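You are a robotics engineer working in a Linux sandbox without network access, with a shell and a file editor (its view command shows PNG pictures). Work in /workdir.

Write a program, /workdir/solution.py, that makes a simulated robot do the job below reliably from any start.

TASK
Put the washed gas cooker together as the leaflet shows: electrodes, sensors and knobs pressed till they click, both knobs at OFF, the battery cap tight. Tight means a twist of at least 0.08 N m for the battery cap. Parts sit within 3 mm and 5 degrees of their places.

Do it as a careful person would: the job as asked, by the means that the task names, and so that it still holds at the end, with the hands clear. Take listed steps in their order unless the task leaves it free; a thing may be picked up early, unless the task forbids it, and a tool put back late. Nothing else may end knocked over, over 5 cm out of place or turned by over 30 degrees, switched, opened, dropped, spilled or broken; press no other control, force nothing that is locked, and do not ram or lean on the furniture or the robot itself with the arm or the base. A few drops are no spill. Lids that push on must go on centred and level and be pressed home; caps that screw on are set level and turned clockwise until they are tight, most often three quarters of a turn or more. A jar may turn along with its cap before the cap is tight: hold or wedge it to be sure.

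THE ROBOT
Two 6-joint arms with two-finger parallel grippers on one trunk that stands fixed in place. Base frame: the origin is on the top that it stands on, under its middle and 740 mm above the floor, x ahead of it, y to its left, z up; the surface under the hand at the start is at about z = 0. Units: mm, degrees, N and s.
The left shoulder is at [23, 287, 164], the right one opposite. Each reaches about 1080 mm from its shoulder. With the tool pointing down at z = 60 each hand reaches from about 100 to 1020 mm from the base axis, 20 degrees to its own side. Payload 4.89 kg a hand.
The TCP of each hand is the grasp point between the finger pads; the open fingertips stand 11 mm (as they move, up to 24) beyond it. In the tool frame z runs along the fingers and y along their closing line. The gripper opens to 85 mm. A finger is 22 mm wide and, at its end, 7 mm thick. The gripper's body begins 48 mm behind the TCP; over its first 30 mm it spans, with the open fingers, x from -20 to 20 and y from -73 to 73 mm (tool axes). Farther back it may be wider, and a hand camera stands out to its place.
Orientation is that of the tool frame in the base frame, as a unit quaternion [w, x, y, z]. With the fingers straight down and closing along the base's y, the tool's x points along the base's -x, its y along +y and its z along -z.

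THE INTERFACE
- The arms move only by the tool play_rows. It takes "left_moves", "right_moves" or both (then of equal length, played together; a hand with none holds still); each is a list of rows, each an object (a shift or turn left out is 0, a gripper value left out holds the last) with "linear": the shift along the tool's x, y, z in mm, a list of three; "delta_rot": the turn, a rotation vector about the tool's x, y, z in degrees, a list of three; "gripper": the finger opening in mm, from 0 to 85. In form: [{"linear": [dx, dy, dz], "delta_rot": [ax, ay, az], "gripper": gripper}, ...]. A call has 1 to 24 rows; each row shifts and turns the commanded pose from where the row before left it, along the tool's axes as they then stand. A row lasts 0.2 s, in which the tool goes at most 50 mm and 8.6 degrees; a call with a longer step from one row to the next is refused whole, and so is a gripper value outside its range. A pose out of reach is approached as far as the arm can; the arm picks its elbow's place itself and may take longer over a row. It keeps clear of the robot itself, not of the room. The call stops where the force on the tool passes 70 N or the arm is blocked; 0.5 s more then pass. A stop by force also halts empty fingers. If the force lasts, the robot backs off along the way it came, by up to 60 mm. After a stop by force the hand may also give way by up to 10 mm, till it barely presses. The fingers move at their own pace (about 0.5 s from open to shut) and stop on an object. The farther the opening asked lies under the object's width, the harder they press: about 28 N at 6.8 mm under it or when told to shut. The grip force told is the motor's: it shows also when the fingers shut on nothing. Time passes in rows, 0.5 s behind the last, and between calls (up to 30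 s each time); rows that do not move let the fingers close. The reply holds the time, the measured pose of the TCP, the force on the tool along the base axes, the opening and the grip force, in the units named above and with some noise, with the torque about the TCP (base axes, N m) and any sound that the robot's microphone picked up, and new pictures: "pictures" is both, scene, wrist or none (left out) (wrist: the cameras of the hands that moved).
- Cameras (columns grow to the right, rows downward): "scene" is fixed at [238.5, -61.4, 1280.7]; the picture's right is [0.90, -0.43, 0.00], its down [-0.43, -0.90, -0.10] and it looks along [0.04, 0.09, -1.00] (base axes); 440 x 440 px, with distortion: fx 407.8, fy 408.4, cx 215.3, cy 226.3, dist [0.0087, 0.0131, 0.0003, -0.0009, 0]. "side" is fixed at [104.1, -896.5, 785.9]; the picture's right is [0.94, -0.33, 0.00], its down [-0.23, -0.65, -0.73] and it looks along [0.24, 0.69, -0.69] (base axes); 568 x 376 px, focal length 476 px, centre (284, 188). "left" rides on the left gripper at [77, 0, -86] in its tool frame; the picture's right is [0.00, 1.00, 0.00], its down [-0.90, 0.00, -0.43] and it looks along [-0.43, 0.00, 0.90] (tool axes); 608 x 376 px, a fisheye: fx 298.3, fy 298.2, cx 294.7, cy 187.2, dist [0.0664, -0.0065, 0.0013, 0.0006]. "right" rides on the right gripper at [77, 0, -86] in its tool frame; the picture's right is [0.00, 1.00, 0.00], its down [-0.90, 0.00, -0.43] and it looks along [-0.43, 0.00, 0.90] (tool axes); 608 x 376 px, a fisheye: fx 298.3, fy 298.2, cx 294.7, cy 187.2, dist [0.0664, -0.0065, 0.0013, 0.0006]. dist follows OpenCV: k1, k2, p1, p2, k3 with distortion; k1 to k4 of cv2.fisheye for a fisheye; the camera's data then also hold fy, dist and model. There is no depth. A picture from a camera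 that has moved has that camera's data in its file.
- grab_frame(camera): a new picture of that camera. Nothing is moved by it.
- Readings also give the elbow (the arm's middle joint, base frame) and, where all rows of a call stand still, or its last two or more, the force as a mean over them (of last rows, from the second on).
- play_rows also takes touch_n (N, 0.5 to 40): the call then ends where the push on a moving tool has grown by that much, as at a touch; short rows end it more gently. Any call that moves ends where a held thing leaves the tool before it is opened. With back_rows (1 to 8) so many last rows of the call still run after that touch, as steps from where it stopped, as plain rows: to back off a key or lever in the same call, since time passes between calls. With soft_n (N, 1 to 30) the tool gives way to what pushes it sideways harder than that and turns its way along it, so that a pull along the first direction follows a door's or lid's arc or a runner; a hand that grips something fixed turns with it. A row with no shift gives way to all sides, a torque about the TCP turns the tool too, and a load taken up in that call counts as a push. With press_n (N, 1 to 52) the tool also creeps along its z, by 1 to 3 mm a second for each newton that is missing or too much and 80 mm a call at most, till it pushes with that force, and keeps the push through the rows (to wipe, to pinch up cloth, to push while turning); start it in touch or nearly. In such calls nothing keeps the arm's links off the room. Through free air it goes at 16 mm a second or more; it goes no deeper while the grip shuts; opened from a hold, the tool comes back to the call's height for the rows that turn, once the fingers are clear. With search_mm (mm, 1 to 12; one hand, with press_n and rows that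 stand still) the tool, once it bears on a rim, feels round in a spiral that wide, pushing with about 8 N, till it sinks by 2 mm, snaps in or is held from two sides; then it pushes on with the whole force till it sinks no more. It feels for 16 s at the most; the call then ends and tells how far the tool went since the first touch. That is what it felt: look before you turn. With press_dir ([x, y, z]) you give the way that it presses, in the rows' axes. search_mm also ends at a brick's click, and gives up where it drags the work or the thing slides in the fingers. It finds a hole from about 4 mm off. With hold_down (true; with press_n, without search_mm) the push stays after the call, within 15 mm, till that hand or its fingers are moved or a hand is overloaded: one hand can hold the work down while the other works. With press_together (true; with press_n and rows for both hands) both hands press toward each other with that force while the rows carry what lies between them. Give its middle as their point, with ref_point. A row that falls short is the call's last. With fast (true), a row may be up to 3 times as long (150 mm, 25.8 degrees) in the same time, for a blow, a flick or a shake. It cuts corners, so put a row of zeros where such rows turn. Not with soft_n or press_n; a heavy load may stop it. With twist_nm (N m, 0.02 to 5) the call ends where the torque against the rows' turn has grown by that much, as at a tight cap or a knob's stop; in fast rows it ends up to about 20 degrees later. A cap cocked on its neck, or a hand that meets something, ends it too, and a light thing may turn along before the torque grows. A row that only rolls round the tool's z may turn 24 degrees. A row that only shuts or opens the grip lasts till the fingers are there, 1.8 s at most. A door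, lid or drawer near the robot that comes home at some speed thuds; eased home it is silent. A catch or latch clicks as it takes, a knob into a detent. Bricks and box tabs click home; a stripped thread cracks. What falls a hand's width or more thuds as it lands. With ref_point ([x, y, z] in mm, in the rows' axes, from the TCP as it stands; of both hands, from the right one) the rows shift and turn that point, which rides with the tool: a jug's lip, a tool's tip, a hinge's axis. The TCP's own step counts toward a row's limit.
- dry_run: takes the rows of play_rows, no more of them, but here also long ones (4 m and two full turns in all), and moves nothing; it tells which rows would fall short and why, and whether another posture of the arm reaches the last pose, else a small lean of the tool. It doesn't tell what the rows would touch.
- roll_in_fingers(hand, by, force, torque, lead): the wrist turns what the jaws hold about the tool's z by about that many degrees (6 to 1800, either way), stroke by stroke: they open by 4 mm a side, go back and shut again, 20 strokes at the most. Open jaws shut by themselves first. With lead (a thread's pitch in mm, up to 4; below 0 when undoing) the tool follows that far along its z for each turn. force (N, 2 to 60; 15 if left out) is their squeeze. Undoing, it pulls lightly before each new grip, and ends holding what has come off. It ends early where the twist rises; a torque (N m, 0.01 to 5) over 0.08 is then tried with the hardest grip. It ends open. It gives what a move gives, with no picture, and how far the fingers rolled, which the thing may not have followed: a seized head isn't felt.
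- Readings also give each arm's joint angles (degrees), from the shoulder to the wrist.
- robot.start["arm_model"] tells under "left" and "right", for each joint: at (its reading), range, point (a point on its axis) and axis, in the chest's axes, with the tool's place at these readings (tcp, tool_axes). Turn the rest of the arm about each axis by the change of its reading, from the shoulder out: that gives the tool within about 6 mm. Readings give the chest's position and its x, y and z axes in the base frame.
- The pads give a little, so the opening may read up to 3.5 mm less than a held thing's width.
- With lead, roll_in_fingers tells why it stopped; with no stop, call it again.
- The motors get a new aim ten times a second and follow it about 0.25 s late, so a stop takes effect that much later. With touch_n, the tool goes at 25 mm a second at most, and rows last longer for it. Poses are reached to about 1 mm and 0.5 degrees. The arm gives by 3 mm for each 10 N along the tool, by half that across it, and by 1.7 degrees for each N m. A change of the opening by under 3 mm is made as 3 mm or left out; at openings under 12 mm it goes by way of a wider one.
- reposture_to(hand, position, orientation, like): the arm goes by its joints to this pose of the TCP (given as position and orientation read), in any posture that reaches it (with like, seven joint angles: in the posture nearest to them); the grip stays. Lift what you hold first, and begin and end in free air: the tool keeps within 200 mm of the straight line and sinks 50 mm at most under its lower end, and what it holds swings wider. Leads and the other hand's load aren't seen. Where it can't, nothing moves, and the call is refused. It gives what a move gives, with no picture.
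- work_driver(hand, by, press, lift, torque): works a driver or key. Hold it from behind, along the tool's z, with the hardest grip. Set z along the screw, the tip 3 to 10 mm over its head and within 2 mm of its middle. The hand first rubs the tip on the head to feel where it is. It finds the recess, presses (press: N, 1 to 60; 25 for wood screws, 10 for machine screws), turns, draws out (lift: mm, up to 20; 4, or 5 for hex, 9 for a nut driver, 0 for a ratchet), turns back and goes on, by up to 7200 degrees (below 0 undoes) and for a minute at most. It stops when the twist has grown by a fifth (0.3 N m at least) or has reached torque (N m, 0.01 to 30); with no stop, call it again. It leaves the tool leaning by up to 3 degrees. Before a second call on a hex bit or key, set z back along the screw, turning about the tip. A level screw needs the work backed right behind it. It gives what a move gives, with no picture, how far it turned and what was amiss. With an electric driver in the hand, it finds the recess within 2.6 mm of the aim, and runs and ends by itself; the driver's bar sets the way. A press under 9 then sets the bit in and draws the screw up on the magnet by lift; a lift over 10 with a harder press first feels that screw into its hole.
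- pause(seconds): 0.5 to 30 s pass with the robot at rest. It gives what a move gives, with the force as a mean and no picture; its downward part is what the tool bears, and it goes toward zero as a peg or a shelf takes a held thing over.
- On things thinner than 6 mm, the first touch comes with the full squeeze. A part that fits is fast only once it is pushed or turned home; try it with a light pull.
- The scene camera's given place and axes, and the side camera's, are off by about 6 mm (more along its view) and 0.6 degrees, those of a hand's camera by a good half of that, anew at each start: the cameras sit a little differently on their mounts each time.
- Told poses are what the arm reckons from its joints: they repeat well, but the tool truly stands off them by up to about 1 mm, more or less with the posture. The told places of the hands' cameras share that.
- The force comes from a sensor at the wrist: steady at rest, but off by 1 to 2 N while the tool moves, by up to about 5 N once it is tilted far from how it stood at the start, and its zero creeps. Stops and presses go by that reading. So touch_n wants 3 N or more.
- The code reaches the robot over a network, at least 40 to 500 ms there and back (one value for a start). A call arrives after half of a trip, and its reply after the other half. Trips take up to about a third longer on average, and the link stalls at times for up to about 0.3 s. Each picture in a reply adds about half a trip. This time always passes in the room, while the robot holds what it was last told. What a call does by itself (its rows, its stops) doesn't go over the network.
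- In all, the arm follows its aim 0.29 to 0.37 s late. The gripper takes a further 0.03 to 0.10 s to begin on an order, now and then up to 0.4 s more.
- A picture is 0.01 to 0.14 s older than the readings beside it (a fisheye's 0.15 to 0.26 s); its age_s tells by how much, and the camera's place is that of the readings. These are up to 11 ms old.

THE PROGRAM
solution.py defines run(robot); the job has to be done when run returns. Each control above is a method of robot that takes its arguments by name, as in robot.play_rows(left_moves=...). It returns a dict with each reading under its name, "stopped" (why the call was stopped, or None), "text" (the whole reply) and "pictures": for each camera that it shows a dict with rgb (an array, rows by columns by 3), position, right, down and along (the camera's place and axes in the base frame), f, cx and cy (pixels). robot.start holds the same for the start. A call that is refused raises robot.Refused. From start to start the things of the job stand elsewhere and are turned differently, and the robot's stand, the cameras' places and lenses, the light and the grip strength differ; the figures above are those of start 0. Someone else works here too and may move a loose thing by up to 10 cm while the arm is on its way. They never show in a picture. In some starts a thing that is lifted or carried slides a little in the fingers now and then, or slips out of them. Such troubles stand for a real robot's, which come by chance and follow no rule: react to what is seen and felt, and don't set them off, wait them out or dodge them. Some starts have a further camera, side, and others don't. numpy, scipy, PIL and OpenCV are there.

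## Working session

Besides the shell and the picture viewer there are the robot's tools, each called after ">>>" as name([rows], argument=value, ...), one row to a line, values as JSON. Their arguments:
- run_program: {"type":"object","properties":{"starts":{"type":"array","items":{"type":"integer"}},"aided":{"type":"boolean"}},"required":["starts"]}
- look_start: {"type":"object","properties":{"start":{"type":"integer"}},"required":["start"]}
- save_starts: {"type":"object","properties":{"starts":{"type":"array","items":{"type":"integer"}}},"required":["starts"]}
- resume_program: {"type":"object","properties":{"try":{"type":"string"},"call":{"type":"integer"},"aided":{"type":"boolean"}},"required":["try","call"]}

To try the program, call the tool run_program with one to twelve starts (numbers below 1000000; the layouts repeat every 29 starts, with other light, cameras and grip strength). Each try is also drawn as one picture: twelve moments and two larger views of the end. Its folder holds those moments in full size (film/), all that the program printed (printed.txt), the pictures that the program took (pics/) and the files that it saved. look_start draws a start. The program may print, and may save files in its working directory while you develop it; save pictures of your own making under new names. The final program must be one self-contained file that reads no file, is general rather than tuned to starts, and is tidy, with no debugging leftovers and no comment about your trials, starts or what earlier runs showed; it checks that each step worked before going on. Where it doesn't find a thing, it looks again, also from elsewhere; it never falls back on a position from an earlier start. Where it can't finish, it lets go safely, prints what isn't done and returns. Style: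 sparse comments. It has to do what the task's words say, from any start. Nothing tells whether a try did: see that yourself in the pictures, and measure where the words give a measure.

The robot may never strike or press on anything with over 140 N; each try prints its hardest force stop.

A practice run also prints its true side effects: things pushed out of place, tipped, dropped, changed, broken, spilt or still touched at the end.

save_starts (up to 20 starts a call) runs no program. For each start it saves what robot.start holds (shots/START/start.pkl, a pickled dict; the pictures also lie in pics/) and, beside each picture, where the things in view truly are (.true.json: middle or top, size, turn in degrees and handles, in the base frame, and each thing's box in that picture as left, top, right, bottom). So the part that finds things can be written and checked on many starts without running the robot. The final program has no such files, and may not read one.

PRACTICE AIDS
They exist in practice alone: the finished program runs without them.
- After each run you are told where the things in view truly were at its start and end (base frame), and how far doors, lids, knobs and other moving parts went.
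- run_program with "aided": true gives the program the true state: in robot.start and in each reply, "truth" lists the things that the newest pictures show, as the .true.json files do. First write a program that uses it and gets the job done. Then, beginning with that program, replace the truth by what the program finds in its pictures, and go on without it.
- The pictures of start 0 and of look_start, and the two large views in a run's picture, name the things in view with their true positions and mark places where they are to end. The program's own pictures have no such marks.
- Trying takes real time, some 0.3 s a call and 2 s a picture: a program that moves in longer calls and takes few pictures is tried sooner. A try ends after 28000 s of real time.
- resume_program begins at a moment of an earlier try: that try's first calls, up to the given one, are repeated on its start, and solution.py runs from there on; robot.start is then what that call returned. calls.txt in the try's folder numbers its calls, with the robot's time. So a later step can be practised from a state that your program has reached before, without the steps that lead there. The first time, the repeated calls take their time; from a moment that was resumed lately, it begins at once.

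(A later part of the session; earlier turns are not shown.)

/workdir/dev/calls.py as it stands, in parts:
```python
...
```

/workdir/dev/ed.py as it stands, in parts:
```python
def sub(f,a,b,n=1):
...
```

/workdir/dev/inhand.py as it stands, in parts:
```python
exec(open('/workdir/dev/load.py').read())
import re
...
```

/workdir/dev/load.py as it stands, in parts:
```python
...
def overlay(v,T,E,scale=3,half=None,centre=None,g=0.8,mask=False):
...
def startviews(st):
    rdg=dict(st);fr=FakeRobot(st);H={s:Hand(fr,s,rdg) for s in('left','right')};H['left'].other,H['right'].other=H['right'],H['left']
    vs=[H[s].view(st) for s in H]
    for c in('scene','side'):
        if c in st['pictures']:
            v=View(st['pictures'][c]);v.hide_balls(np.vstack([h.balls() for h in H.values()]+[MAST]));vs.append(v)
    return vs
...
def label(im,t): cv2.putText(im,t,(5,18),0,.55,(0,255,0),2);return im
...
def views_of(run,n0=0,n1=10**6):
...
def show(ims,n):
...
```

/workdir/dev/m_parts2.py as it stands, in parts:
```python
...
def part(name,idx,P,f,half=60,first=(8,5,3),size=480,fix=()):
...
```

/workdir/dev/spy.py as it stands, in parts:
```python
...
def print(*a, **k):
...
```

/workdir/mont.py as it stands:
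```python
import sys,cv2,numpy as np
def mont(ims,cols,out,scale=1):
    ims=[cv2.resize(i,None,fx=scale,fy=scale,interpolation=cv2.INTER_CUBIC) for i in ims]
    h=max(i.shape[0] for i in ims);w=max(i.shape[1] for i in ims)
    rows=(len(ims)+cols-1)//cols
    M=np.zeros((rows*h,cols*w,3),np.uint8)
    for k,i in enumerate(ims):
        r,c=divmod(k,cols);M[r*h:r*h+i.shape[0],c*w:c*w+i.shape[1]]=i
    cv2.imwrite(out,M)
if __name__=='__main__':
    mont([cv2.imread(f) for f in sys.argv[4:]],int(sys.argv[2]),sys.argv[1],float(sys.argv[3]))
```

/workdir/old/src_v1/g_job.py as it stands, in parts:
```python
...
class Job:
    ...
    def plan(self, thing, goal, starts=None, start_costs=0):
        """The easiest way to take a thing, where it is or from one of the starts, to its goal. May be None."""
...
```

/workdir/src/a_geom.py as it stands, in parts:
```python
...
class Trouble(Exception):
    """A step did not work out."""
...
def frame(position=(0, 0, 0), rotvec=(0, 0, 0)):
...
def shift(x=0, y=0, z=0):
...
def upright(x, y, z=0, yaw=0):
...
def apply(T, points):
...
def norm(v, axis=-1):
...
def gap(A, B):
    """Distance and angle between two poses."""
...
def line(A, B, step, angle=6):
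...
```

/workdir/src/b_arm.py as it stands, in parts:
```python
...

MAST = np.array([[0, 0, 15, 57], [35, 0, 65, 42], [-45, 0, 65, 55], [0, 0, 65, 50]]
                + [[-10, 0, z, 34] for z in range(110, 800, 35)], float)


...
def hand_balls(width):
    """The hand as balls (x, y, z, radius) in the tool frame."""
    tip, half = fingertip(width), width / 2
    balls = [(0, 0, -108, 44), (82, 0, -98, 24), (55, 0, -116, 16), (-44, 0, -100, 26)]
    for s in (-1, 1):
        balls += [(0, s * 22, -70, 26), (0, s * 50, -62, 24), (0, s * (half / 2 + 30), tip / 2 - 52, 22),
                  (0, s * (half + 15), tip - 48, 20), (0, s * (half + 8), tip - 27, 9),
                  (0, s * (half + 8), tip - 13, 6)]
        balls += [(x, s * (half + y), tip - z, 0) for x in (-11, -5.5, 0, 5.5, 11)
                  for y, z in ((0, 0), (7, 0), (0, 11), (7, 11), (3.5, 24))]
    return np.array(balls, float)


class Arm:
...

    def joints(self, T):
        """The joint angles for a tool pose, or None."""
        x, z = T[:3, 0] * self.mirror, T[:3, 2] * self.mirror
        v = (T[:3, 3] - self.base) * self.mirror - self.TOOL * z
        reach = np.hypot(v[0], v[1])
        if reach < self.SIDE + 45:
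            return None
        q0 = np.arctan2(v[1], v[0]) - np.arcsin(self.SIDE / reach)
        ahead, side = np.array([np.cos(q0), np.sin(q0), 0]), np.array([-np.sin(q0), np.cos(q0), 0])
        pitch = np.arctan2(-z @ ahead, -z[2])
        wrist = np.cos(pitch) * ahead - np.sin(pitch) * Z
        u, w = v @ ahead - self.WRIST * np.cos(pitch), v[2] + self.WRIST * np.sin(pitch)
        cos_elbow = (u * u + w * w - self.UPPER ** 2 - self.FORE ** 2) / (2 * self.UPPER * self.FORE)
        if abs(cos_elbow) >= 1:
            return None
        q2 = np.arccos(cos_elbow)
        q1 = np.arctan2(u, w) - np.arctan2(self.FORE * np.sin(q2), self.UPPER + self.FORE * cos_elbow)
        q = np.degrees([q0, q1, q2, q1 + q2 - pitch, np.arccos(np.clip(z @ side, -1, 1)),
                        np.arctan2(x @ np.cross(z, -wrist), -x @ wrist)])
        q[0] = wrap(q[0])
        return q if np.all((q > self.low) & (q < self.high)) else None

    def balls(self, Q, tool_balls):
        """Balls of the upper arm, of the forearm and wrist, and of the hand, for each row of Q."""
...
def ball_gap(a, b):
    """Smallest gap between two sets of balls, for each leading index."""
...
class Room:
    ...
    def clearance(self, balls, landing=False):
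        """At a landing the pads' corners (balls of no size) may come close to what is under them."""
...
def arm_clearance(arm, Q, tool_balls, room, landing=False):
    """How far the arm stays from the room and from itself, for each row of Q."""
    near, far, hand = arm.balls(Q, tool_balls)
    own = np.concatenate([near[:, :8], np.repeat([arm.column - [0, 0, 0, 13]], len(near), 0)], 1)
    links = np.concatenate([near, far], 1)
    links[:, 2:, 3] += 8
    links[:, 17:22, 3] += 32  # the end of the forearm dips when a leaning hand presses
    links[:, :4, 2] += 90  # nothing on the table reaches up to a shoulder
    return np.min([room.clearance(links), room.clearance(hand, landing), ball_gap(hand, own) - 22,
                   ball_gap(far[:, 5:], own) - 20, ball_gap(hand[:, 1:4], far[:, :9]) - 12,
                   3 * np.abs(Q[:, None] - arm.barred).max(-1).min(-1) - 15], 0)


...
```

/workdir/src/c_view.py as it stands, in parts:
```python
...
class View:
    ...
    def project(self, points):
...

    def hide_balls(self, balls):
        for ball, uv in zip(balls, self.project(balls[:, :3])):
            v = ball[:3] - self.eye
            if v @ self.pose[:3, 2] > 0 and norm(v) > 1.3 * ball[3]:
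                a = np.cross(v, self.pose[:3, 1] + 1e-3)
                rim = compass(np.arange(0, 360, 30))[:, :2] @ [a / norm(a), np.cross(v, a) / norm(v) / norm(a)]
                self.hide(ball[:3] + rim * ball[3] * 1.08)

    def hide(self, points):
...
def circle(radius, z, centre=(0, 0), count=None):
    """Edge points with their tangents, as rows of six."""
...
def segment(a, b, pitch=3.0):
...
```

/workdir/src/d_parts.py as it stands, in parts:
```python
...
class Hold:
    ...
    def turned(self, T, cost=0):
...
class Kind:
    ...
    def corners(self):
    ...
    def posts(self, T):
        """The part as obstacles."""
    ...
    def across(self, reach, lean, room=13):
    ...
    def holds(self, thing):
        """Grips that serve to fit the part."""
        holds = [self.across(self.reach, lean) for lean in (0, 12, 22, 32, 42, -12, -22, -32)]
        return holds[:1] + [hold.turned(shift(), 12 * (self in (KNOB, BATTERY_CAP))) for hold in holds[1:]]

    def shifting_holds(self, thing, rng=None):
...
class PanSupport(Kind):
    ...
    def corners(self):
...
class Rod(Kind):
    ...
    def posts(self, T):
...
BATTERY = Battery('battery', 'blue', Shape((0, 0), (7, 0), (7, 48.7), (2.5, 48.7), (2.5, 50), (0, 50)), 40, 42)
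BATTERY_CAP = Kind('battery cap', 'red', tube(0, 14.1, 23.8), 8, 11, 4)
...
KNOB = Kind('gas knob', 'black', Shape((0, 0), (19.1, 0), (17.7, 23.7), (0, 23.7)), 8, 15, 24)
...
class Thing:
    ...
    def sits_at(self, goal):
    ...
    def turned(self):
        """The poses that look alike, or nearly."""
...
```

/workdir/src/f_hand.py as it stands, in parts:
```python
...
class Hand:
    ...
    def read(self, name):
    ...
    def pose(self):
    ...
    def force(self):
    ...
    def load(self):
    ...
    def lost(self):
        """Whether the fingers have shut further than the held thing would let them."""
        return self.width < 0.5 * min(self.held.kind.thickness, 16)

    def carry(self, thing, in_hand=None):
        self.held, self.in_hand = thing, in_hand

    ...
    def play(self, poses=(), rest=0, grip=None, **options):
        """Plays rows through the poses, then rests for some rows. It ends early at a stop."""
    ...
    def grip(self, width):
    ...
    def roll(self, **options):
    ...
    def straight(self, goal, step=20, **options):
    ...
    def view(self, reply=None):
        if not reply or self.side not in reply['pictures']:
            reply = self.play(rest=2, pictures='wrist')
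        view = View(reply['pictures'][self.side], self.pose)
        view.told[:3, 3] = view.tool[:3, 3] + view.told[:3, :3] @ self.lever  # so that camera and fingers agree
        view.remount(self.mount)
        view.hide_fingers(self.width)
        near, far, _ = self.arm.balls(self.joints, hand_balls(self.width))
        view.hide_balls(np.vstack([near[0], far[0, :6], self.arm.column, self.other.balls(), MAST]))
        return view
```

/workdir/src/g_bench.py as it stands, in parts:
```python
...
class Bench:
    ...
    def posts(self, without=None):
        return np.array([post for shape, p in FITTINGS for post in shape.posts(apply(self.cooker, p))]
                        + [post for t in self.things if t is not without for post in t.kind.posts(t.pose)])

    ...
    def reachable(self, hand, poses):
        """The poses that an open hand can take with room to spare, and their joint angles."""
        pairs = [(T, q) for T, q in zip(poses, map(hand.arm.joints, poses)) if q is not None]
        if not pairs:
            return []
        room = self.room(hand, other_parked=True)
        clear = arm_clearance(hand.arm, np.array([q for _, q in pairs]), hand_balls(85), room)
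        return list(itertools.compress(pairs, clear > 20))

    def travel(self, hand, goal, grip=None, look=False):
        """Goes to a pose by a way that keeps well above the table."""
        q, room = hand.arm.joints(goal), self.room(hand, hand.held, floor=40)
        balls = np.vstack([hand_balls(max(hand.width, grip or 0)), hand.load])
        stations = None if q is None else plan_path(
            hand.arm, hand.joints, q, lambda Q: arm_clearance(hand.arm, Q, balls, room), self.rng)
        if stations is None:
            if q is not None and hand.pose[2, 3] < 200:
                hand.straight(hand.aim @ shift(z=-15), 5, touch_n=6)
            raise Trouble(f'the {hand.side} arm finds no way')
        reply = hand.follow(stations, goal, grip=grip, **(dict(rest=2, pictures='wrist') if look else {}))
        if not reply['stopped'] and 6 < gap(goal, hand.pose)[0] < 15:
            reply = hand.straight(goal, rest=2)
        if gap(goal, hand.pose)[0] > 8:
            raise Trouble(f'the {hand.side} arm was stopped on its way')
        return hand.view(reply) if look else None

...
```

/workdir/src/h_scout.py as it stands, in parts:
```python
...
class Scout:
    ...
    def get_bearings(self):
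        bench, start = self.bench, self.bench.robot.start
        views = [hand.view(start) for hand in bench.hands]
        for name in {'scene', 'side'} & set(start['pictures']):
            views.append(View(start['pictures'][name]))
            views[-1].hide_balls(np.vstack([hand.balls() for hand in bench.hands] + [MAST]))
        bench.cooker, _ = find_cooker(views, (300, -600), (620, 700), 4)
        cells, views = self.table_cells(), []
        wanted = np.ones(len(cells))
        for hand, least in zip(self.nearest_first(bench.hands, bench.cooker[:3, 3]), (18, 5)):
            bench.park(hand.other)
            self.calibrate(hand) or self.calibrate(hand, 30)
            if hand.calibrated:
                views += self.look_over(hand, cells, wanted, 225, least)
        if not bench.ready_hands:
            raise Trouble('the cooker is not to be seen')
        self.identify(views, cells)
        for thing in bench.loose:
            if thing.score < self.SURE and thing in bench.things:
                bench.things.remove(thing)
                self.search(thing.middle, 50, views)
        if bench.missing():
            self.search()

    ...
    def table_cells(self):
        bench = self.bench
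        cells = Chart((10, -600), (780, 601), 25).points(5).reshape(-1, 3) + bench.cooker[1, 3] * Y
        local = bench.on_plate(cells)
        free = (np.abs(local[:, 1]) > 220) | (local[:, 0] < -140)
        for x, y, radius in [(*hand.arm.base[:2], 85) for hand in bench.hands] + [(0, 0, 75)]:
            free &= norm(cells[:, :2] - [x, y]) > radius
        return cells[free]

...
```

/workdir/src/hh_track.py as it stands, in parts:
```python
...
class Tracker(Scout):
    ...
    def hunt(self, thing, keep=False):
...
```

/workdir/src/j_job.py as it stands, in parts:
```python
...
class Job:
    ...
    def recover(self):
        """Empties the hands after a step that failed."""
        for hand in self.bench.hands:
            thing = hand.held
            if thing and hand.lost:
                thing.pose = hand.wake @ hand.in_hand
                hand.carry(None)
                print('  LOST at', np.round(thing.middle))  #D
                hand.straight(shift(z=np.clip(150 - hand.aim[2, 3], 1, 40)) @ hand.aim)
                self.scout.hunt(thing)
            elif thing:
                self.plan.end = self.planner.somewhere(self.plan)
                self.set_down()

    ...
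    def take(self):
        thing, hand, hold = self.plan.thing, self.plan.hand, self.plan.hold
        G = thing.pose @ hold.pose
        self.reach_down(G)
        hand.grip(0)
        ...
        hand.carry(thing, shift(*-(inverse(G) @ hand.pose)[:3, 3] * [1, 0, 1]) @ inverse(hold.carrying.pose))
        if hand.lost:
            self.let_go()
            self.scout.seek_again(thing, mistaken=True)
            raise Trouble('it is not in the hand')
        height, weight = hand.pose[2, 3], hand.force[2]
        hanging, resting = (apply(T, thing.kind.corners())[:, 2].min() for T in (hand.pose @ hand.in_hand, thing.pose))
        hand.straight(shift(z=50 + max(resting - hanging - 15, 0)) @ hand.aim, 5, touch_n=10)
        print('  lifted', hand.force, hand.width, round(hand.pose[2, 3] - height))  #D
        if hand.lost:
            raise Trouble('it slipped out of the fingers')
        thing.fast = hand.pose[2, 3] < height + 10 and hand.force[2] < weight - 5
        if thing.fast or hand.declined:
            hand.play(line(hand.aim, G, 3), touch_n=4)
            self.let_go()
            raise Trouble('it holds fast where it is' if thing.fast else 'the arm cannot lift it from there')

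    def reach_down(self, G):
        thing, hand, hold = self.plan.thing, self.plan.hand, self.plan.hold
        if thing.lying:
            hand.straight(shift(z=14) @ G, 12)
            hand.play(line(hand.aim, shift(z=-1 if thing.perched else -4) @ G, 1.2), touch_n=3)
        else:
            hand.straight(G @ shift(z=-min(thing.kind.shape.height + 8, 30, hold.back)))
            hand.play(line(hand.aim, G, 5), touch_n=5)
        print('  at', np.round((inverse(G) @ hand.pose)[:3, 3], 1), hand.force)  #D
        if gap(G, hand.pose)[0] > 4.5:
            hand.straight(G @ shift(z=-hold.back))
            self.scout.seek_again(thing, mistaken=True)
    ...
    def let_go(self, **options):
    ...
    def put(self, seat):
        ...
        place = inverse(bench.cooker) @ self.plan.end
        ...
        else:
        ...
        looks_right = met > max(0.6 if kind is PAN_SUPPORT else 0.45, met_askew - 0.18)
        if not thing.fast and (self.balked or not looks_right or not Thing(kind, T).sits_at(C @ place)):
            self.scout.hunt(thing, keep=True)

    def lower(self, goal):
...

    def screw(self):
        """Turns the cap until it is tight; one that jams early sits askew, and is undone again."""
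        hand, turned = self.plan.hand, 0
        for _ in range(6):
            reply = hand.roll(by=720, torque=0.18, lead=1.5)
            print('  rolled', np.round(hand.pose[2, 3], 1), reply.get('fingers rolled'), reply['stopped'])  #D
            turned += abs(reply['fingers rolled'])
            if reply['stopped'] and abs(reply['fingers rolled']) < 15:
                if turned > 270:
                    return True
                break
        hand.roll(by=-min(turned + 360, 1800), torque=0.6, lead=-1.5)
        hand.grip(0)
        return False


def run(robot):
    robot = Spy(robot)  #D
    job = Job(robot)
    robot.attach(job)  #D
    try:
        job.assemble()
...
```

View /tmp/a.png

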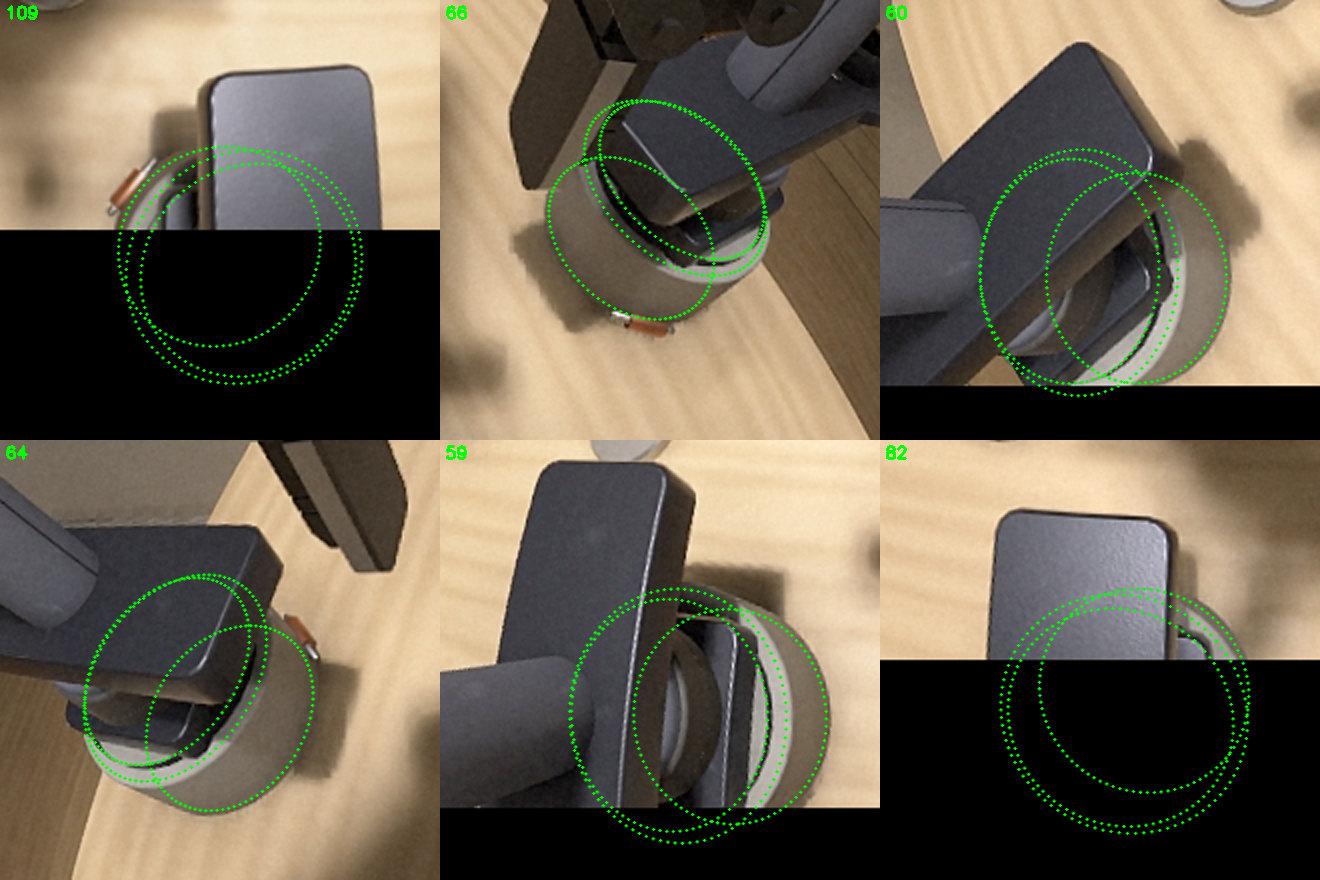

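```bash
cd /workdir && cat > dev/t54.py <<'E'
import sys; sys.path.insert(0,'/workdir/dev')
from load import *
ims=[]
c=[(74,27,108),(-70,27,108),(-70,-27,108),(74,-27,108)]
E=np.vstack([circle(48,0),circle(48,43)]+[segment(a,b) for a,b in zip(c,np.roll(c,1,0))])
for run in ('023_start58','023_start63','023_start67','023_start71'):
    V=views_of(run,1,45);p=np.array([10,0,50.])
    W=[v for v in V if np.all(np.abs(v.project(p)-[304,170])<[260,130])];W.sort(key=lambda v:norm(v.eye-p))
    ims.append(label(overlay(W[0],np.eye(4),E,2,(80,80),p),run))
    for y in (420,-420):
        p=np.array([90,y,20.])
        W=[v for v in V if np.all(np.abs(v.project(p)-[304,150])<[260,130])];W.sort(key=lambda v:norm(v.eye-p))
        if len(ims)<12: ims.append(label(overlay(W[0],shift(60,y),np.vstack([circle(76,0),circle(64,60)]),2,(80,80),p),run))
show(ims[:12],4)
E
python3 dev/t54.py
```

```text
Traceback (most recent call last):
  File "/workdir/dev/t54.py", line 13, in <module>
    if len(ims)<12: ims.append(label(overlay(W[0],shift(60,y),np.vstack([circle(76,0),circle(64,60)]),2,(80,80),p),run))
                                             ~^^^
IndexError: list index out of range
```

View /tmp/a.png

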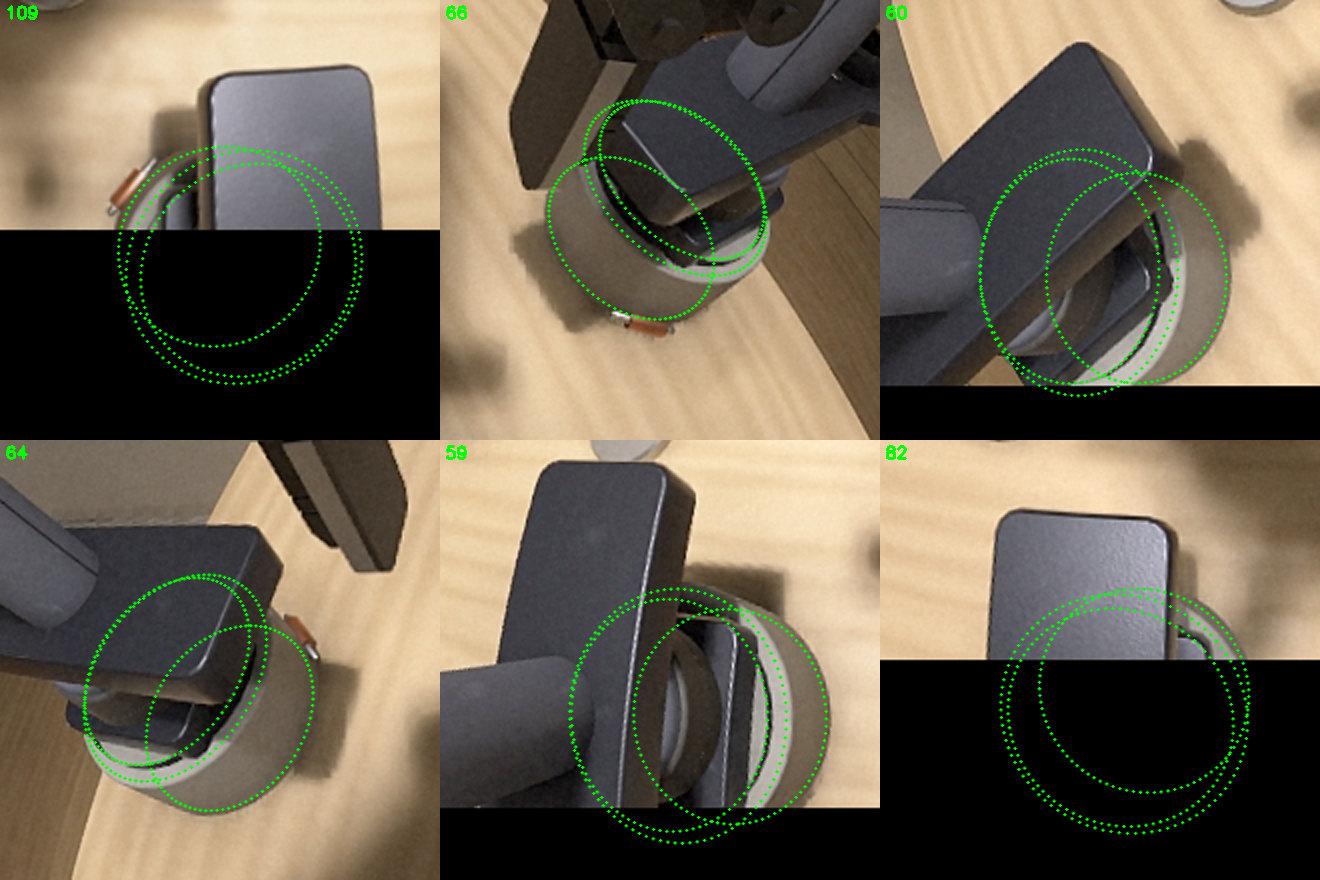

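```bash
cd /workdir && sed -i 's/if len(ims)<12: ims/if W: ims/' dev/t54.py && python3 dev/t54.py
```

```text
(no output)
```

View /tmp/a.png

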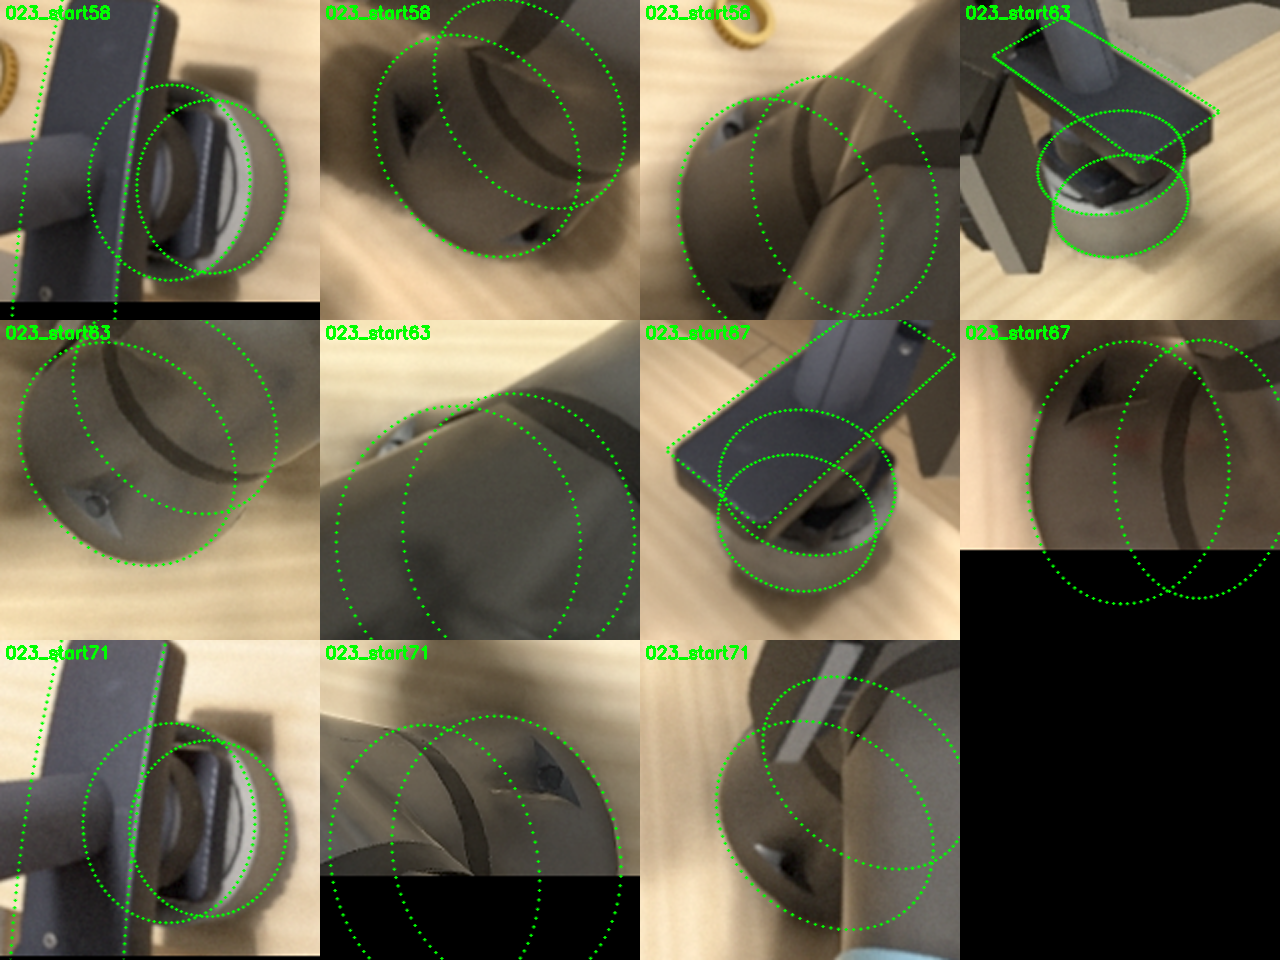

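```bash
cd /workdir && cat dev/ed.py && grep -n "MAST" src/*.py dev/load.py | cut -c1-170 && python3 - <<'E'
import sys; sys.path.insert(0,'dev')
from ed import sub
sub('src/b_arm.py','''MAST = np.array([[0, 0, 15, 57], [35, 0, 65, 42], [-45, 0, 65, 55], [0, 0, 65, 50]]
                + [[-10, 0, z, 34] for z in range(110, 800, 35)], float)
''','''# The scene camera's mast: a pole on a bracket, as balls (x, y, z, radius), and its round foot as a post.
MAST = np.array([(0, 0, 55, 42)] + [(x, y, 98, 20) for x in range(-60, 61, 20) for y in (-13, 13)]
                + [(-10, 0, z, 34) for z in range(110, 800, 35)], float)
MAST_FOOT = (0, 0, 0, 48, 45)
''',1)
sub('src/b_arm.py','''    """The hand as balls (x, y, z, radius) in the tool frame."""''','''    """The hand as balls in the tool frame."""''',1)
sub('src/b_arm.py','''    """How far the arm stays from the room and from itself, for each row of Q."""
    near, far, hand = arm.balls(Q, tool_balls)
    own = np.concatenate([near[:, :8], np.repeat([arm.column - [0, 0, 0, 13]], len(near), 0)], 1)
    links = np.concatenate([near, far], 1)
    links[:, 2:, 3] += 8
    links[:, 17:22, 3] += 32  # the end of the forearm dips when a leaning hand presses
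    links[:, :4, 2] += 90  # nothing on the table reaches up to a shoulder
    return np.min([room.clearance(links), room.clearance(hand, landing), ball_gap(hand, own) - 22,
                   ball_gap(far[:, 5:], own) - 20, ball_gap(hand[:, 1:4], far[:, :9]) - 12,
                   3 * np.abs(Q[:, None] - arm.barred).max(-1).min(-1) - 15], 0)
''','''    """How far the arm stays from the room, from itself and from postures that it must not take, for each row of Q."""
    near, far, hand = arm.balls(Q, tool_balls)
    own = np.concatenate([near[:, :8], np.repeat([arm.column - [0, 0, 0, 13]], len(near), 0)], 1)
    dipped = far[:, 6:12] + [0, 0, -50, 4]  # the end of the forearm dips when a leaning hand presses
    links = np.concatenate([near, far, dipped], 1)
    links[:, 2:, 3] += 8
    links[:, :4, 2] += 90  # nothing on the table reaches up to a shoulder
    return np.min([room.clearance(links), room.clearance(hand, landing), ball_gap(hand, own) - 22,
                   ball_gap(far[:, 5:], own) - 20, ball_gap(hand[:, 1:4], far[:, :9]) - 12, arm.outreach(Q) - 95,
                   3 * np.abs(Q[:, None] - arm.barred).max(-1).min(-1) - 15], 0)
''',1)
sub('src/b_arm.py','''    def joints(self, T):
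        """The joint angles for a tool pose, or None."""''','''    def outreach(self, Q):
        """How far the wrist is ahead of the shoulder. Near zero the arm may swing round into another posture."""
        _, upper, elbow, wrist, _, _ = np.radians(Q).T
        return self.UPPER * np.sin(upper) + self.FORE * np.sin(upper + elbow) + self.WRIST * np.cos(upper + elbow - wrist)

    def joints(self, T):
        """The joint angles for a tool pose, or None."""''',1)
sub('src/f_hand.py','''        view.hide_balls(np.vstack([near[0], far[0, :6], self.arm.column, self.other.balls(), MAST]))
''','''        view.hide_robot(np.vstack([near[0], far[0, :6], self.arm.column, self.other.balls()]))
''',1)
sub('src/h_scout.py','''            views[-1].hide_balls(np.vstack([hand.balls() for hand in bench.hands] + [MAST]))''','''            views[-1].hide_robot(np.vstack([hand.balls() for hand in bench.hands]))''',1)
sub('src/c_view.py','''    def hide_balls(self, balls):
        for ball''','''    def hide_robot(self, arms):
        balls, (_, _, _, radius, top) = np.vstack([arms, MAST]), MAST_FOOT
        self.hide(np.vstack([circle(radius, z, count=24)[:, :3] for z in (0, top)]))
        for ball''',1)
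sub('dev/load.py',"v.hide_balls(np.vstack([h.balls() for h in H.values()]+[MAST]))","v.hide_robot(np.vstack([h.balls() for h in H.values()]))",1)
sub('src/h_scout.py','+ [(0, 0, 75)]:','+ [(0, 0, 50)]:',1)
sub('src/g_bench.py','''                        + [post for t in self.things if t is not without for post in t.kind.posts(t.pose)])''','''                        + [post for t in self.things if t is not without for post in t.kind.posts(t.pose)] + [MAST_FOOT])''',1)
sub('src/g_bench.py','''        """The poses that an open hand can take with room to spare, and their joint angles."""''','''        """The poses that the hand can take with room to spare, open or as it is, and their joint angles."""''',1)
sub('src/g_bench.py','''        room = self.room(hand, other_parked=True)
        clear = arm_clearance(hand.arm, np.array([q for _, q in pairs]), hand_balls(85), room)
''','''        balls = np.vstack([hand_balls(85), hand_balls(hand.width)[4:], hand.load])
        room = self.room(hand, hand.held, other_parked=True)
        clear = arm_clearance(hand.arm, np.array([q for _, q in pairs]), balls, room)
''',1)
sub('src/g_bench.py','''        if not reply['stopped'] and 6 < gap(goal, hand.pose)[0] < 15:
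            reply = hand.straight(goal, rest=2)
        if gap(goal, hand.pose)[0] > 8:
''','''        if norm(hand.force) > 12:
            hand.straight(hand.wake, 8)
        elif not reply['stopped'] and 6 < gap(goal, hand.pose)[0] < 15:
            reply = hand.straight(goal, rest=2)
        if gap(goal, hand.pose)[0] > 8:
''',1)
sub('src/d_parts.py','''        """Grips that serve to fit the part."""
        holds = [self.across(self.reach, lean) for lean in (0, 12, 22, 32, 42, -12, -22, -32)]
        return holds[:1] + [hold.turned(shift(), 12 * (self in (KNOB, BATTERY_CAP))) for hold in holds[1:]]
''','''        """Grips that serve to fit the part. The wrist can turn the battery cap only if the hand is upright."""
        leans = () if self is BATTERY_CAP else (12, 22, 32, 42, -12, -22, -32)
        return [self.across(self.reach, 0)] + [self.across(self.reach, lean).turned(shift(), 12 * (self is KNOB))
                                               for lean in leans]
''',1)
E
grep -h -A3 "== 19" runs/02[0-3]*/debug.txt | grep "plan" | awk '{print $2,$(NF-11),$(NF-10),$(NF-9)}' | sort | uniq -c | sort -rn | head -20; grep -h "roll_in" runs/02[0-3]*/debug.txt | sed 's/.*} \(.*\) {.*/\1/' | sort | uniq -c
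```

```text
def sub(f,a,b,n=1):
    f='/workdir/src/'+f if '/' not in f else f
    s=open(f).read();assert a in s,(f,a);open(f,'w').write(s.replace(a,b,n))
src/b_arm.py:5:MAST = np.array([[0, 0, 15, 57], [35, 0, 65, 42], [-45, 0, 65, 55], [0, 0, 65, 50]]
src/f_hand.py:152:        view.hide_balls(np.vstack([near[0], far[0, :6], self.arm.column, self.other.balls(), MAST]))
src/g_bench.py:68:        return Room(self.posts(without), blocks, np.vstack([other + [0, 0, 0, 22], MAST]), floor)
src/h_scout.py:18:            views[-1].hide_balls(np.vstack([hand.balls() for hand in bench.hands] + [MAST]))
src/hh_track.py:150:        room = Room(bench.posts(), [bench.body()], MAST, 0)
src/i_plan.py:79:        room.balls = np.vstack([MAST] + [hand.arm.column + [0, 0, 0, 90] for hand in bench.hands])
dev/load.py:96:            v=View(st['pictures'][c]);v.hide_balls(np.vstack([h.balls() for h in H.values()]+[MAST]));vs.append(v)
     18 direct 0 5 85
     11 direct 0.0 28 55
      9 direct 5 85 [
      9 direct 0 0.0 28
      4 direct 15.0 28 55
      2 direct 28 55 [
      2 direct 0 0 5
      1 direct 20.0 28 55
      1 direct 17.5 28 55
     26 None
      7 it has come off its thread and is still held
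      4 the grip shut on nothing
      3 the jaws are shut, and hold nothing
     50 the twist at the wrist rose to the torque asked for
```

```bash
cd /workdir && grep -h -B1 "  lifted" runs/0{1[4-9],2}*/debug.txt | grep -A1 "touch_n': 10" | grep lifted | head -30; grep -c "  lifted" runs/0{1[4-9],2}*/debug.txt | awk -F: '{s+=$2} END {print s}'; grep -B8 -A3 "cannot lift" runs/023*/debug.txt | cut -c1-250; grep -h "off by\|line in hand" runs/02[23]*/debug.txt | tr '\n' ';'
```

```text
  lifted [-1.8  0.4 -0.6] 0.0 29
  lifted [ 0.4 -1.7  0.8] 0.0 40
  lifted [-1.  -0.3 -1.3] 0.0 48
  lifted [-0.3  1.6  0.7] 58.4 13
  lifted [-0.1 -0.1  0.4] 5.6 30
  lifted [ 2.9  2.2 -0.4] 5.6 27
  lifted [-0.6 -0.8  0. ] 0.0 48
  lifted [2.8 2.4 0.4] 5.6 23
  lifted [1.6 0.9 0.5] 5.7 26
  lifted [ 0.7 -0.4 -0.4] 0.0 20
  lifted [2.  0.2 1. ] 6.0 24
  lifted [ 2.6  3.9 -0.1] 5.7 22
  lifted [2.9 1.4 0.5] 6.0 22
  lifted [ 4.   2.1 -0.4] 6.8 38
  lifted [2.1 3.5 0.8] 6.0 22
  lifted [2.4 0.9 0.2] 6.0 26
  lifted [1.1 0.5 0.7] 5.5 26
  lifted [1.1 0.3 0.2] 6.0 22
  lifted [ 1.7  2.  -0.4] 5.5 26
  lifted [ 3.3  3.  -0.3] 6.0 20
  lifted [ 1.2  2.2 -0.4] 5.5 26
  lifted [1.4 0.6 0.4] 6.0 22
  lifted [1.2 2.1 1.5] 5.5 24
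  lifted [0.7 1.1 0. ] 6.0 30
  lifted [-1.1  2.1  1.6] 5.5 23
  lifted [1.5 1.3 0.2] 6.0 29
  lifted [0.7 2.3 1.1] 5.5 23
  lifted [ 1.  -0.1  2. ] 6.0 23
  lifted [ 4.3  3.5 -0.1] 6.0 23
  lifted [ 3.   4.5 -0.3] 6.0 20
1008
runs/023_start66/debug.txt-  seated [0.4 2.6 2.4] [-0.  0. -0.] 0.57 0.57
runs/023_start66/debug.txt-== 6 large burner head 0 # 144 475.8
runs/023_start66/debug.txt-  plan direct right [ 191. -442.   10.] tilt 0 10.5 58 55 [  36. -134.   14.] 31.6 [474. 168.  68.] 0
runs/023_start66/debug.txt-  look [ 190.4 -442.7    0. ] [1. 0.] 0.67  False
runs/023_start66/debug.txt-  at [ 0.3 -0.1  0.5] [0.3 1.3 0.3]
runs/023_start66/debug.txt-  shut [ 0.1 -0.2 -0.1] [0.3 0.7 0.3] 58.4
runs/023_start66/debug.txt-   #150 play_rows {'touch_n': 10} None {'right hand out of reach, approached as far as the arm can': "row 4 (row 4: the arm would meet the robot's body; short by 5.0 mm and 0.0 degrees)"}
runs/023_start66/debug.txt-  lifted [ 0.   0.8 -0.8] 58.4 13
runs/023_start66/debug.txt:large burner head: the arm cannot lift it from there
runs/023_start66/debug.txt-== 6 large burner head 1 # 153 496.5
runs/023_start66/debug.txt-  plan shift right [ 190. -443.   10.] tilt 0 10.5 58 55 [153.  41. -59.] 42.5 [ 490. -236.    0.] 0
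runs/023_start66/debug.txt-  look [ 191.7 -442.2    0. ] [1.4 0. ] 0.57  False
--
runs/023_start71/debug.txt-  seated [ 0.1 -0.   0.9] [-0. -0. -0.] 0.79 0.77
runs/023_start71/debug.txt-== 15 knob bezel 0 # 268 826.7
runs/023_start71/debug.txt-  plan direct left [ 53. 544.   4.] tilt 0 10.5 53 55 [  71. -122.   27.] 19.8 [362.  84.  61.] 0
runs/023_start71/debug.txt-  look [ 53.  543.2  -0. ] [0.9 0. ] 0.75  False
runs/023_start71/debug.txt-  at [-0.5 -0.1 -0.1] [-0.2  1.   0.2]
runs/023_start71/debug.txt-  shut [-0.6 -0.1 -0.1] [-0.2  0.9  0. ] 53.2
runs/023_start71/debug.txt-   #273 play_rows {'touch_n': 10} None {'left hand out of reach, approached as far as the arm can': "row 4 (row 4: the arm would meet the robot's body; short by 5.0 mm and 0.0 degrees)"}
runs/023_start71/debug.txt-  lifted [-0.8  0.5 -0.7] 53.2 13
runs/023_start71/debug.txt:knob bezel: the arm cannot lift it from there
runs/023_start71/debug.txt-== 15 knob bezel 1 # 276 842.6
runs/023_start71/debug.txt-  plan direct left [ 53. 543.   4.] tilt 0 10.5 53 55 [117. -90.  45.] 23.2 [362.  84.  61.] 0
runs/023_start71/debug.txt-  look [ 52.5 542.2   0. ] [1.2 0. ] 0.89  False
  line in hand 0.5 0.99;  off by -0.1 0.99;  line in hand 1.0 0.95;  off by -0.3 0.98;  line in hand 1.4 0.97;  off by -0.6 0.97;  line in hand 0.6 0.92;  off by 0.4 0.96;  line in hand 0.5 0.99;  off by 0.0 0.99;  line in hand 0.9 0.99;  off by -0.3 0.94;  line in hand 0.1 0.99;  off by -0.4 0.99;  line in hand 0.7 0.99;  off by 0.7 0.99;  line in hand 0.4 0.99;  off by -0.0 0.99;  line in hand 0.9 0.99;  off by -1.7 0.99;  line in hand 0.2 0.91;  off by -0.5 0.93;  line in hand 2.0 0.8;  off by 1.0 0.89;  line in hand 0.7 0.98;  off by -0.4 0.99;  line in hand 0.3 0.97;  off by 1.5 0.79;  line in hand 0.4 0.99;  off by 0.6 0.99;  line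 in hand 1.5 0.7;  off by 1.9 0.49;  line in hand 0.3 0.98;  off by 0.3 0.98;  line in hand 0.6 0.96;  off by 0.5 0.99;  line in hand 1.1 0.99;  off by -0.7 0.99;  line in hand 1.2 0.83;  off by -1.1 0.98;  line in hand 1.5 0.99;  off by 1.3 0.99;  line in hand 0.6 0.75;  off by -1.0 0.73;
```

```bash
cd /workdir && python3 - <<'E'
import sys; sys.path.insert(0,'dev')
from ed import sub
sub('f_hand.py',"return self.width < 0.5 * min(self.held.kind.thickness, 16)","return self.width < 0.55 * min(self.held.kind.thickness, 30)")
sub('j_job.py','''                print('  LOST at', np.round(thing.middle))  #D
''','''                print('  LOST at', np.round(thing.middle))  #D
                if hand.width > 1.5:
                    hand.grip(hand.width + 8)
''')
sub('j_job.py','''        height, weight = hand.pose[2, 3], hand.force[2]
        hanging, resting = (apply(T, thing.kind.corners())[:, 2].min() for T in (hand.pose @ hand.in_hand, thing.pose))
        hand.straight(shift(z=50 + max(resting - hanging - 15, 0)) @ hand.aim, 5, touch_n=10)
        print('  lifted', hand.force, hand.width, round(hand.pose[2, 3] - height))  #D
        if hand.lost:
            raise Trouble('it slipped out of the fingers')
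        thing.fast = hand.pose[2, 3] < height + 10 and hand.force[2] < weight - 5
        if thing.fast or hand.declined:
            hand.play(line(hand.aim, G, 3), touch_n=4)
            self.let_go()
            raise Trouble('it holds fast where it is' if thing.fast else 'the arm cannot lift it from there')
''','''        hanging, resting = (apply(T, thing.kind.corners())[:, 2].min() for T in (hand.pose @ hand.in_hand, thing.pose))
        thing.fast = self.holds_fast(50 + max(resting - hanging - 15, 0))
        if thing.fast and thing.kind is BATTERY_CAP:
            thing.fast = False
            self.unscrew(1800)
        if thing.fast or hand.declined:
            hand.play(line(hand.aim, G, 3), touch_n=4)
            self.let_go()
            raise Trouble('it holds fast where it is' if thing.fast else 'the arm cannot lift it from there')

    def holds_fast(self, rise):
        """Lifts the gripped part gently; tells whether it would not come."""
        hand = self.plan.hand
        start = hand.aim
        for _ in range(2):
            hand.straight(shift(z=rise) @ start, 5, touch_n=10)
            print('  lifted', hand.force, hand.width, round(hand.pose[2, 3] - start[2, 3]))  #D
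            hand.check_grip()
            if hand.declined or hand.pose[2, 3] > start[2, 3] + 10:
                return False
        return True
''')
sub('f_hand.py','''    def carry(self''','''    def check_grip(self):
        if self.lost:
            raise Trouble('it slipped out of the fingers')

    def carry(self''')
s=open('src/j_job.py').read()
s=s.replace('''            if hand.lost:
                raise Trouble('it slipped out of the fingers')
''','''            hand.check_grip()
''').replace('''        if hand.lost:
            raise Trouble('it slipped out of the fingers')
''','''        hand.check_grip()
''')
a=s.index('    def screw(self):');b=s.index('\n\ndef run(')
s=s[:a]+'''    def screw(self):
        """Turns the cap until it is tight; one that jams early sits askew, and is undone again."""
        hand, turned = self.plan.hand, 0
        for _ in range(6):
            reply = hand.roll(by=720, torque=0.18, lead=1.5)
            print('  rolled', np.round(hand.pose[2, 3], 1), reply.get('fingers rolled'), reply['stopped'])  #D
            hand.check_grip()
            turned += abs(reply['fingers rolled'])
            if reply['stopped'] and abs(reply['fingers rolled']) < 15:
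                if turned > 270 and 'twist' in reply['stopped']:
                    return True
                break
        self.unscrew(turned + 360)
        return False

    def unscrew(self, angle):
        hand = self.plan.hand
        hand.roll(by=-min(angle, 1800), torque=0.6, lead=-1.5)
        hand.grip(0)
        hand.check_grip()
'''+s[b:]
open('src/j_job.py','w').write(s)
sub('j_job.py','''        if not thing.fast and (self.balked or not looks_right or not Thing(kind, T).sits_at(C @ place)):
            self.scout.hunt(thing, keep=True)
''','''        sure = thing.fast or kind is BATTERY  # the battery can go that deep nowhere else
        if not sure and (self.balked or not looks_right or not Thing(kind, T).sits_at(C @ place)):
            self.scout.hunt(thing, keep=True)
''')
E
grep -n "check_grip\|slipped" src/*.py; grep -h "  cooker" runs/02[0-3]*/debug.txt | awk '{print int($(NF-1)*10)/10}' | sort | uniq -c; grep -c "  cooker" runs/023_start67/debug.txt;  grep  "  cooker" runs/02[0-3]*/debug.txt | awk '$(NF-1)<0.45' | cut -d/ -f2 | uniq -c; grep -h -A1 "rolled" runs/023_start6[2-4]/debug.txt | cut -c1-170 | head -30; python3 dev/calls.py 023_start62 296 303 | cut -c1-250
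```

```text
src/f_hand.py:56:    def check_grip(self):
src/f_hand.py:58:            raise Trouble('it slipped out of the fingers')
src/j_job.py:154:            hand.check_grip()
src/j_job.py:185:        hand.check_grip()
src/j_job.py:225:        hand.check_grip()
src/j_job.py:280:            hand.check_grip()
src/j_job.py:354:            hand.check_grip()
src/j_job.py:367:        hand.check_grip()
      9 0.1
      8 0.4
    182 0.5
    531 0.6
    298 0.7
     40 0.8
      3 0.9
50
      1 023_start66
      9 023_start67
   #298 roll_in_fingers {'hand': 'right', 'force': 15, 'by': 720, 'torque': 0.18, 'lead': 1.5} None {'fingers rolled': 720.0, 'strokes': 6}
  rolled 95.6 720.0 None
   #299 roll_in_fingers {'hand': 'right', 'force': 15, 'by': 720, 'torque': 0.18, 'lead': 1.5} the twist at the wrist rose to the torque asked for {'fingers rolled': 353.
  rolled 93.9 353.0 the twist at the wrist rose to the torque asked for
   #300 roll_in_fingers {'hand': 'right', 'force': 15, 'by': 720, 'torque': 0.18, 'lead': 1.5} the twist at the wrist rose to the torque asked for {'fingers rolled': 6.0,
  rolled 94.1 6.0 the twist at the wrist rose to the torque asked for
  cooker [-0.4  0.3  0.1] [-0.02 -0.    0.03] 0.68 0.15
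--
   #333 roll_in_fingers {'hand': 'left', 'force': 15, 'by': 720, 'torque': 0.18, 'lead': 1.5} None {'fingers rolled': 720.0, 'strokes': 6}
  rolled 95.4 720.0 None
   #334 roll_in_fingers {'hand': 'left', 'force': 15, 'by': 720, 'torque': 0.18, 'lead': 1.5} the twist at the wrist rose to the torque asked for {'fingers rolled': 359.0
  rolled 94.0 359.0 the twist at the wrist rose to the torque asked for
   #335 roll_in_fingers {'hand': 'left', 'force': 15, 'by': 720, 'torque': 0.18, 'lead': 1.5} the twist at the wrist rose to the torque asked for {'fingers rolled': 1.0, 
  rolled 94.3 1.0 the twist at the wrist rose to the torque asked for
  cooker [ 0.3 -0.6 -0.1] [ 0.01 -0.01  0.08] 0.65 0.14
--
   #330 roll_in_fingers {'hand': 'right', 'force': 15, 'by': 720, 'torque': 0.18, 'lead': 1.5} the twist at the wrist rose to the torque asked for {'fingers rolled': 1.0,
  rolled 100.3 1.0 the twist at the wrist rose to the torque asked for
   #331 roll_in_fingers {'hand': 'right', 'force': 15, 'by': -361.0, 'torque': 0.6, 'lead': -1.5} it has come off its thread and is still held {'fingers rolled': -160.0, 
  in hand [-0.  -0.1 -0.1] 0.94 slid [ 0.1 -0.  -0.6] 0.9 28.4
--
   #339 roll_in_fingers {'hand': 'right', 'force': 15, 'by': 720, 'torque': 0.18, 'lead': 1.5} the twist at the wrist rose to the torque asked for {'fingers rolled': 1.0,
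  rolled 100.2 1.0 the twist at the wrist rose to the torque asked for
   #340 roll_in_fingers {'hand': 'right', 'force': 15, 'by': -361.0, 'torque': 0.6, 'lead': -1.5} it has come off its thread and is still held {'fingers rolled': -160.0, 
  in hand [0.3 0.5 0. ] 0.92 slid [ 0.4  0.6 -0.6] 0.91 28.0
--
   #349 roll_in_fingers {'hand': 'right', 'force': 15, 'by': 720, 'torque': 0.18, 'lead': 1.5} the twist at the wrist rose to the torque asked for {'fingers rolled': 1.0,
  rolled 100.1 1.0 the twist at the wrist rose to the torque asked for
   #350 roll_in_fingers {'hand': 'right', 'force': 15, 'by': -361.0, 'torque': 0.6, 'lead': -1.5} it has come off its thread and is still held {'fingers rolled': -160.0, 
battery cap: it does not go home
296 r 10 {'touch_n': 4} q [ 40.4  11.9 115.6 127.4  89.9  -6.4] p [352.    5.4  98.8] z [-0.0, -0.0, -1.0] F [-0.4, -0.4, 0.8] w 28.4 t 883.2 stopped in row 7 (right hand): the force on the tool changed
297 r 8 {'press_n': 4} q [ 40.4  11.9 115.6 127.4  89.9  -6.4] p [352.    5.4  98.7] z [-0.0, -0.0, -1.0] F [-1.2, -1.0, 2.9] w 28.4 t 885.7 
298 r 0 {'force': 15, 'by': 720, 'torque': 0.18, 'lead': 1.5} q [ 40.1  12.  116.4 128.8  89.2  -6.7] p [352.3   5.4  95.6] z [-0.0, 0.02, -1.0] F [-0.4, -0.7, -0.2] w 42.3 t 936.9 
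299 r 0 {'force': 15, 'by': 720, 'torque': 0.18, 'lead': 1.5} q [ 40.   12.3 116.2 128.6  89.2  14.1] p [352.9   5.5  93.9] z [-0.01, 0.01, -1.0] F [-0.5, -0.2, -0.6] w 43.5 t 974.6 the twist at the wrist rose to the torque asked for
300 r 0 {'force': 15, 'by': 720, 'torque': 0.18, 'lead': 1.5} q [ 40.3  12.3 116.1 128.6  89.8  22.1] p [352.8   5.5  94.1] z [0.0, 0.0, -1.0] F [0.2, -0.2, -0.3] w 42.8 t 987.2 the twist at the wrist rose to the torque asked for
301 r 1 {} q [ 40.3  12.3 116.1 128.6  89.8  22.1] p [352.8   5.5  94.1] z [0.0, 0.0, -1.0] F [0.0, -0.2, -0.1] w 42.8 t 988.3 
302 r 5 {'pictures': 'wrist'} q [ 40.3   7.8 112.  119.9  89.8  22.1] p [352.8   5.5 148.8] z [0.0, 0.0, -1.0] F [0.4, -0.4, -0.5] w 42.8 t 990.2 
303 r 19 {} q [-22.8 -22.2  55.3  33.1  89.8  -0.7] p [ 253.6 -354.9  643.9] z [0.0, 0.0, -1.0] F [0.1, -0.4, -0.9] w 42.8 t 995.1 
```

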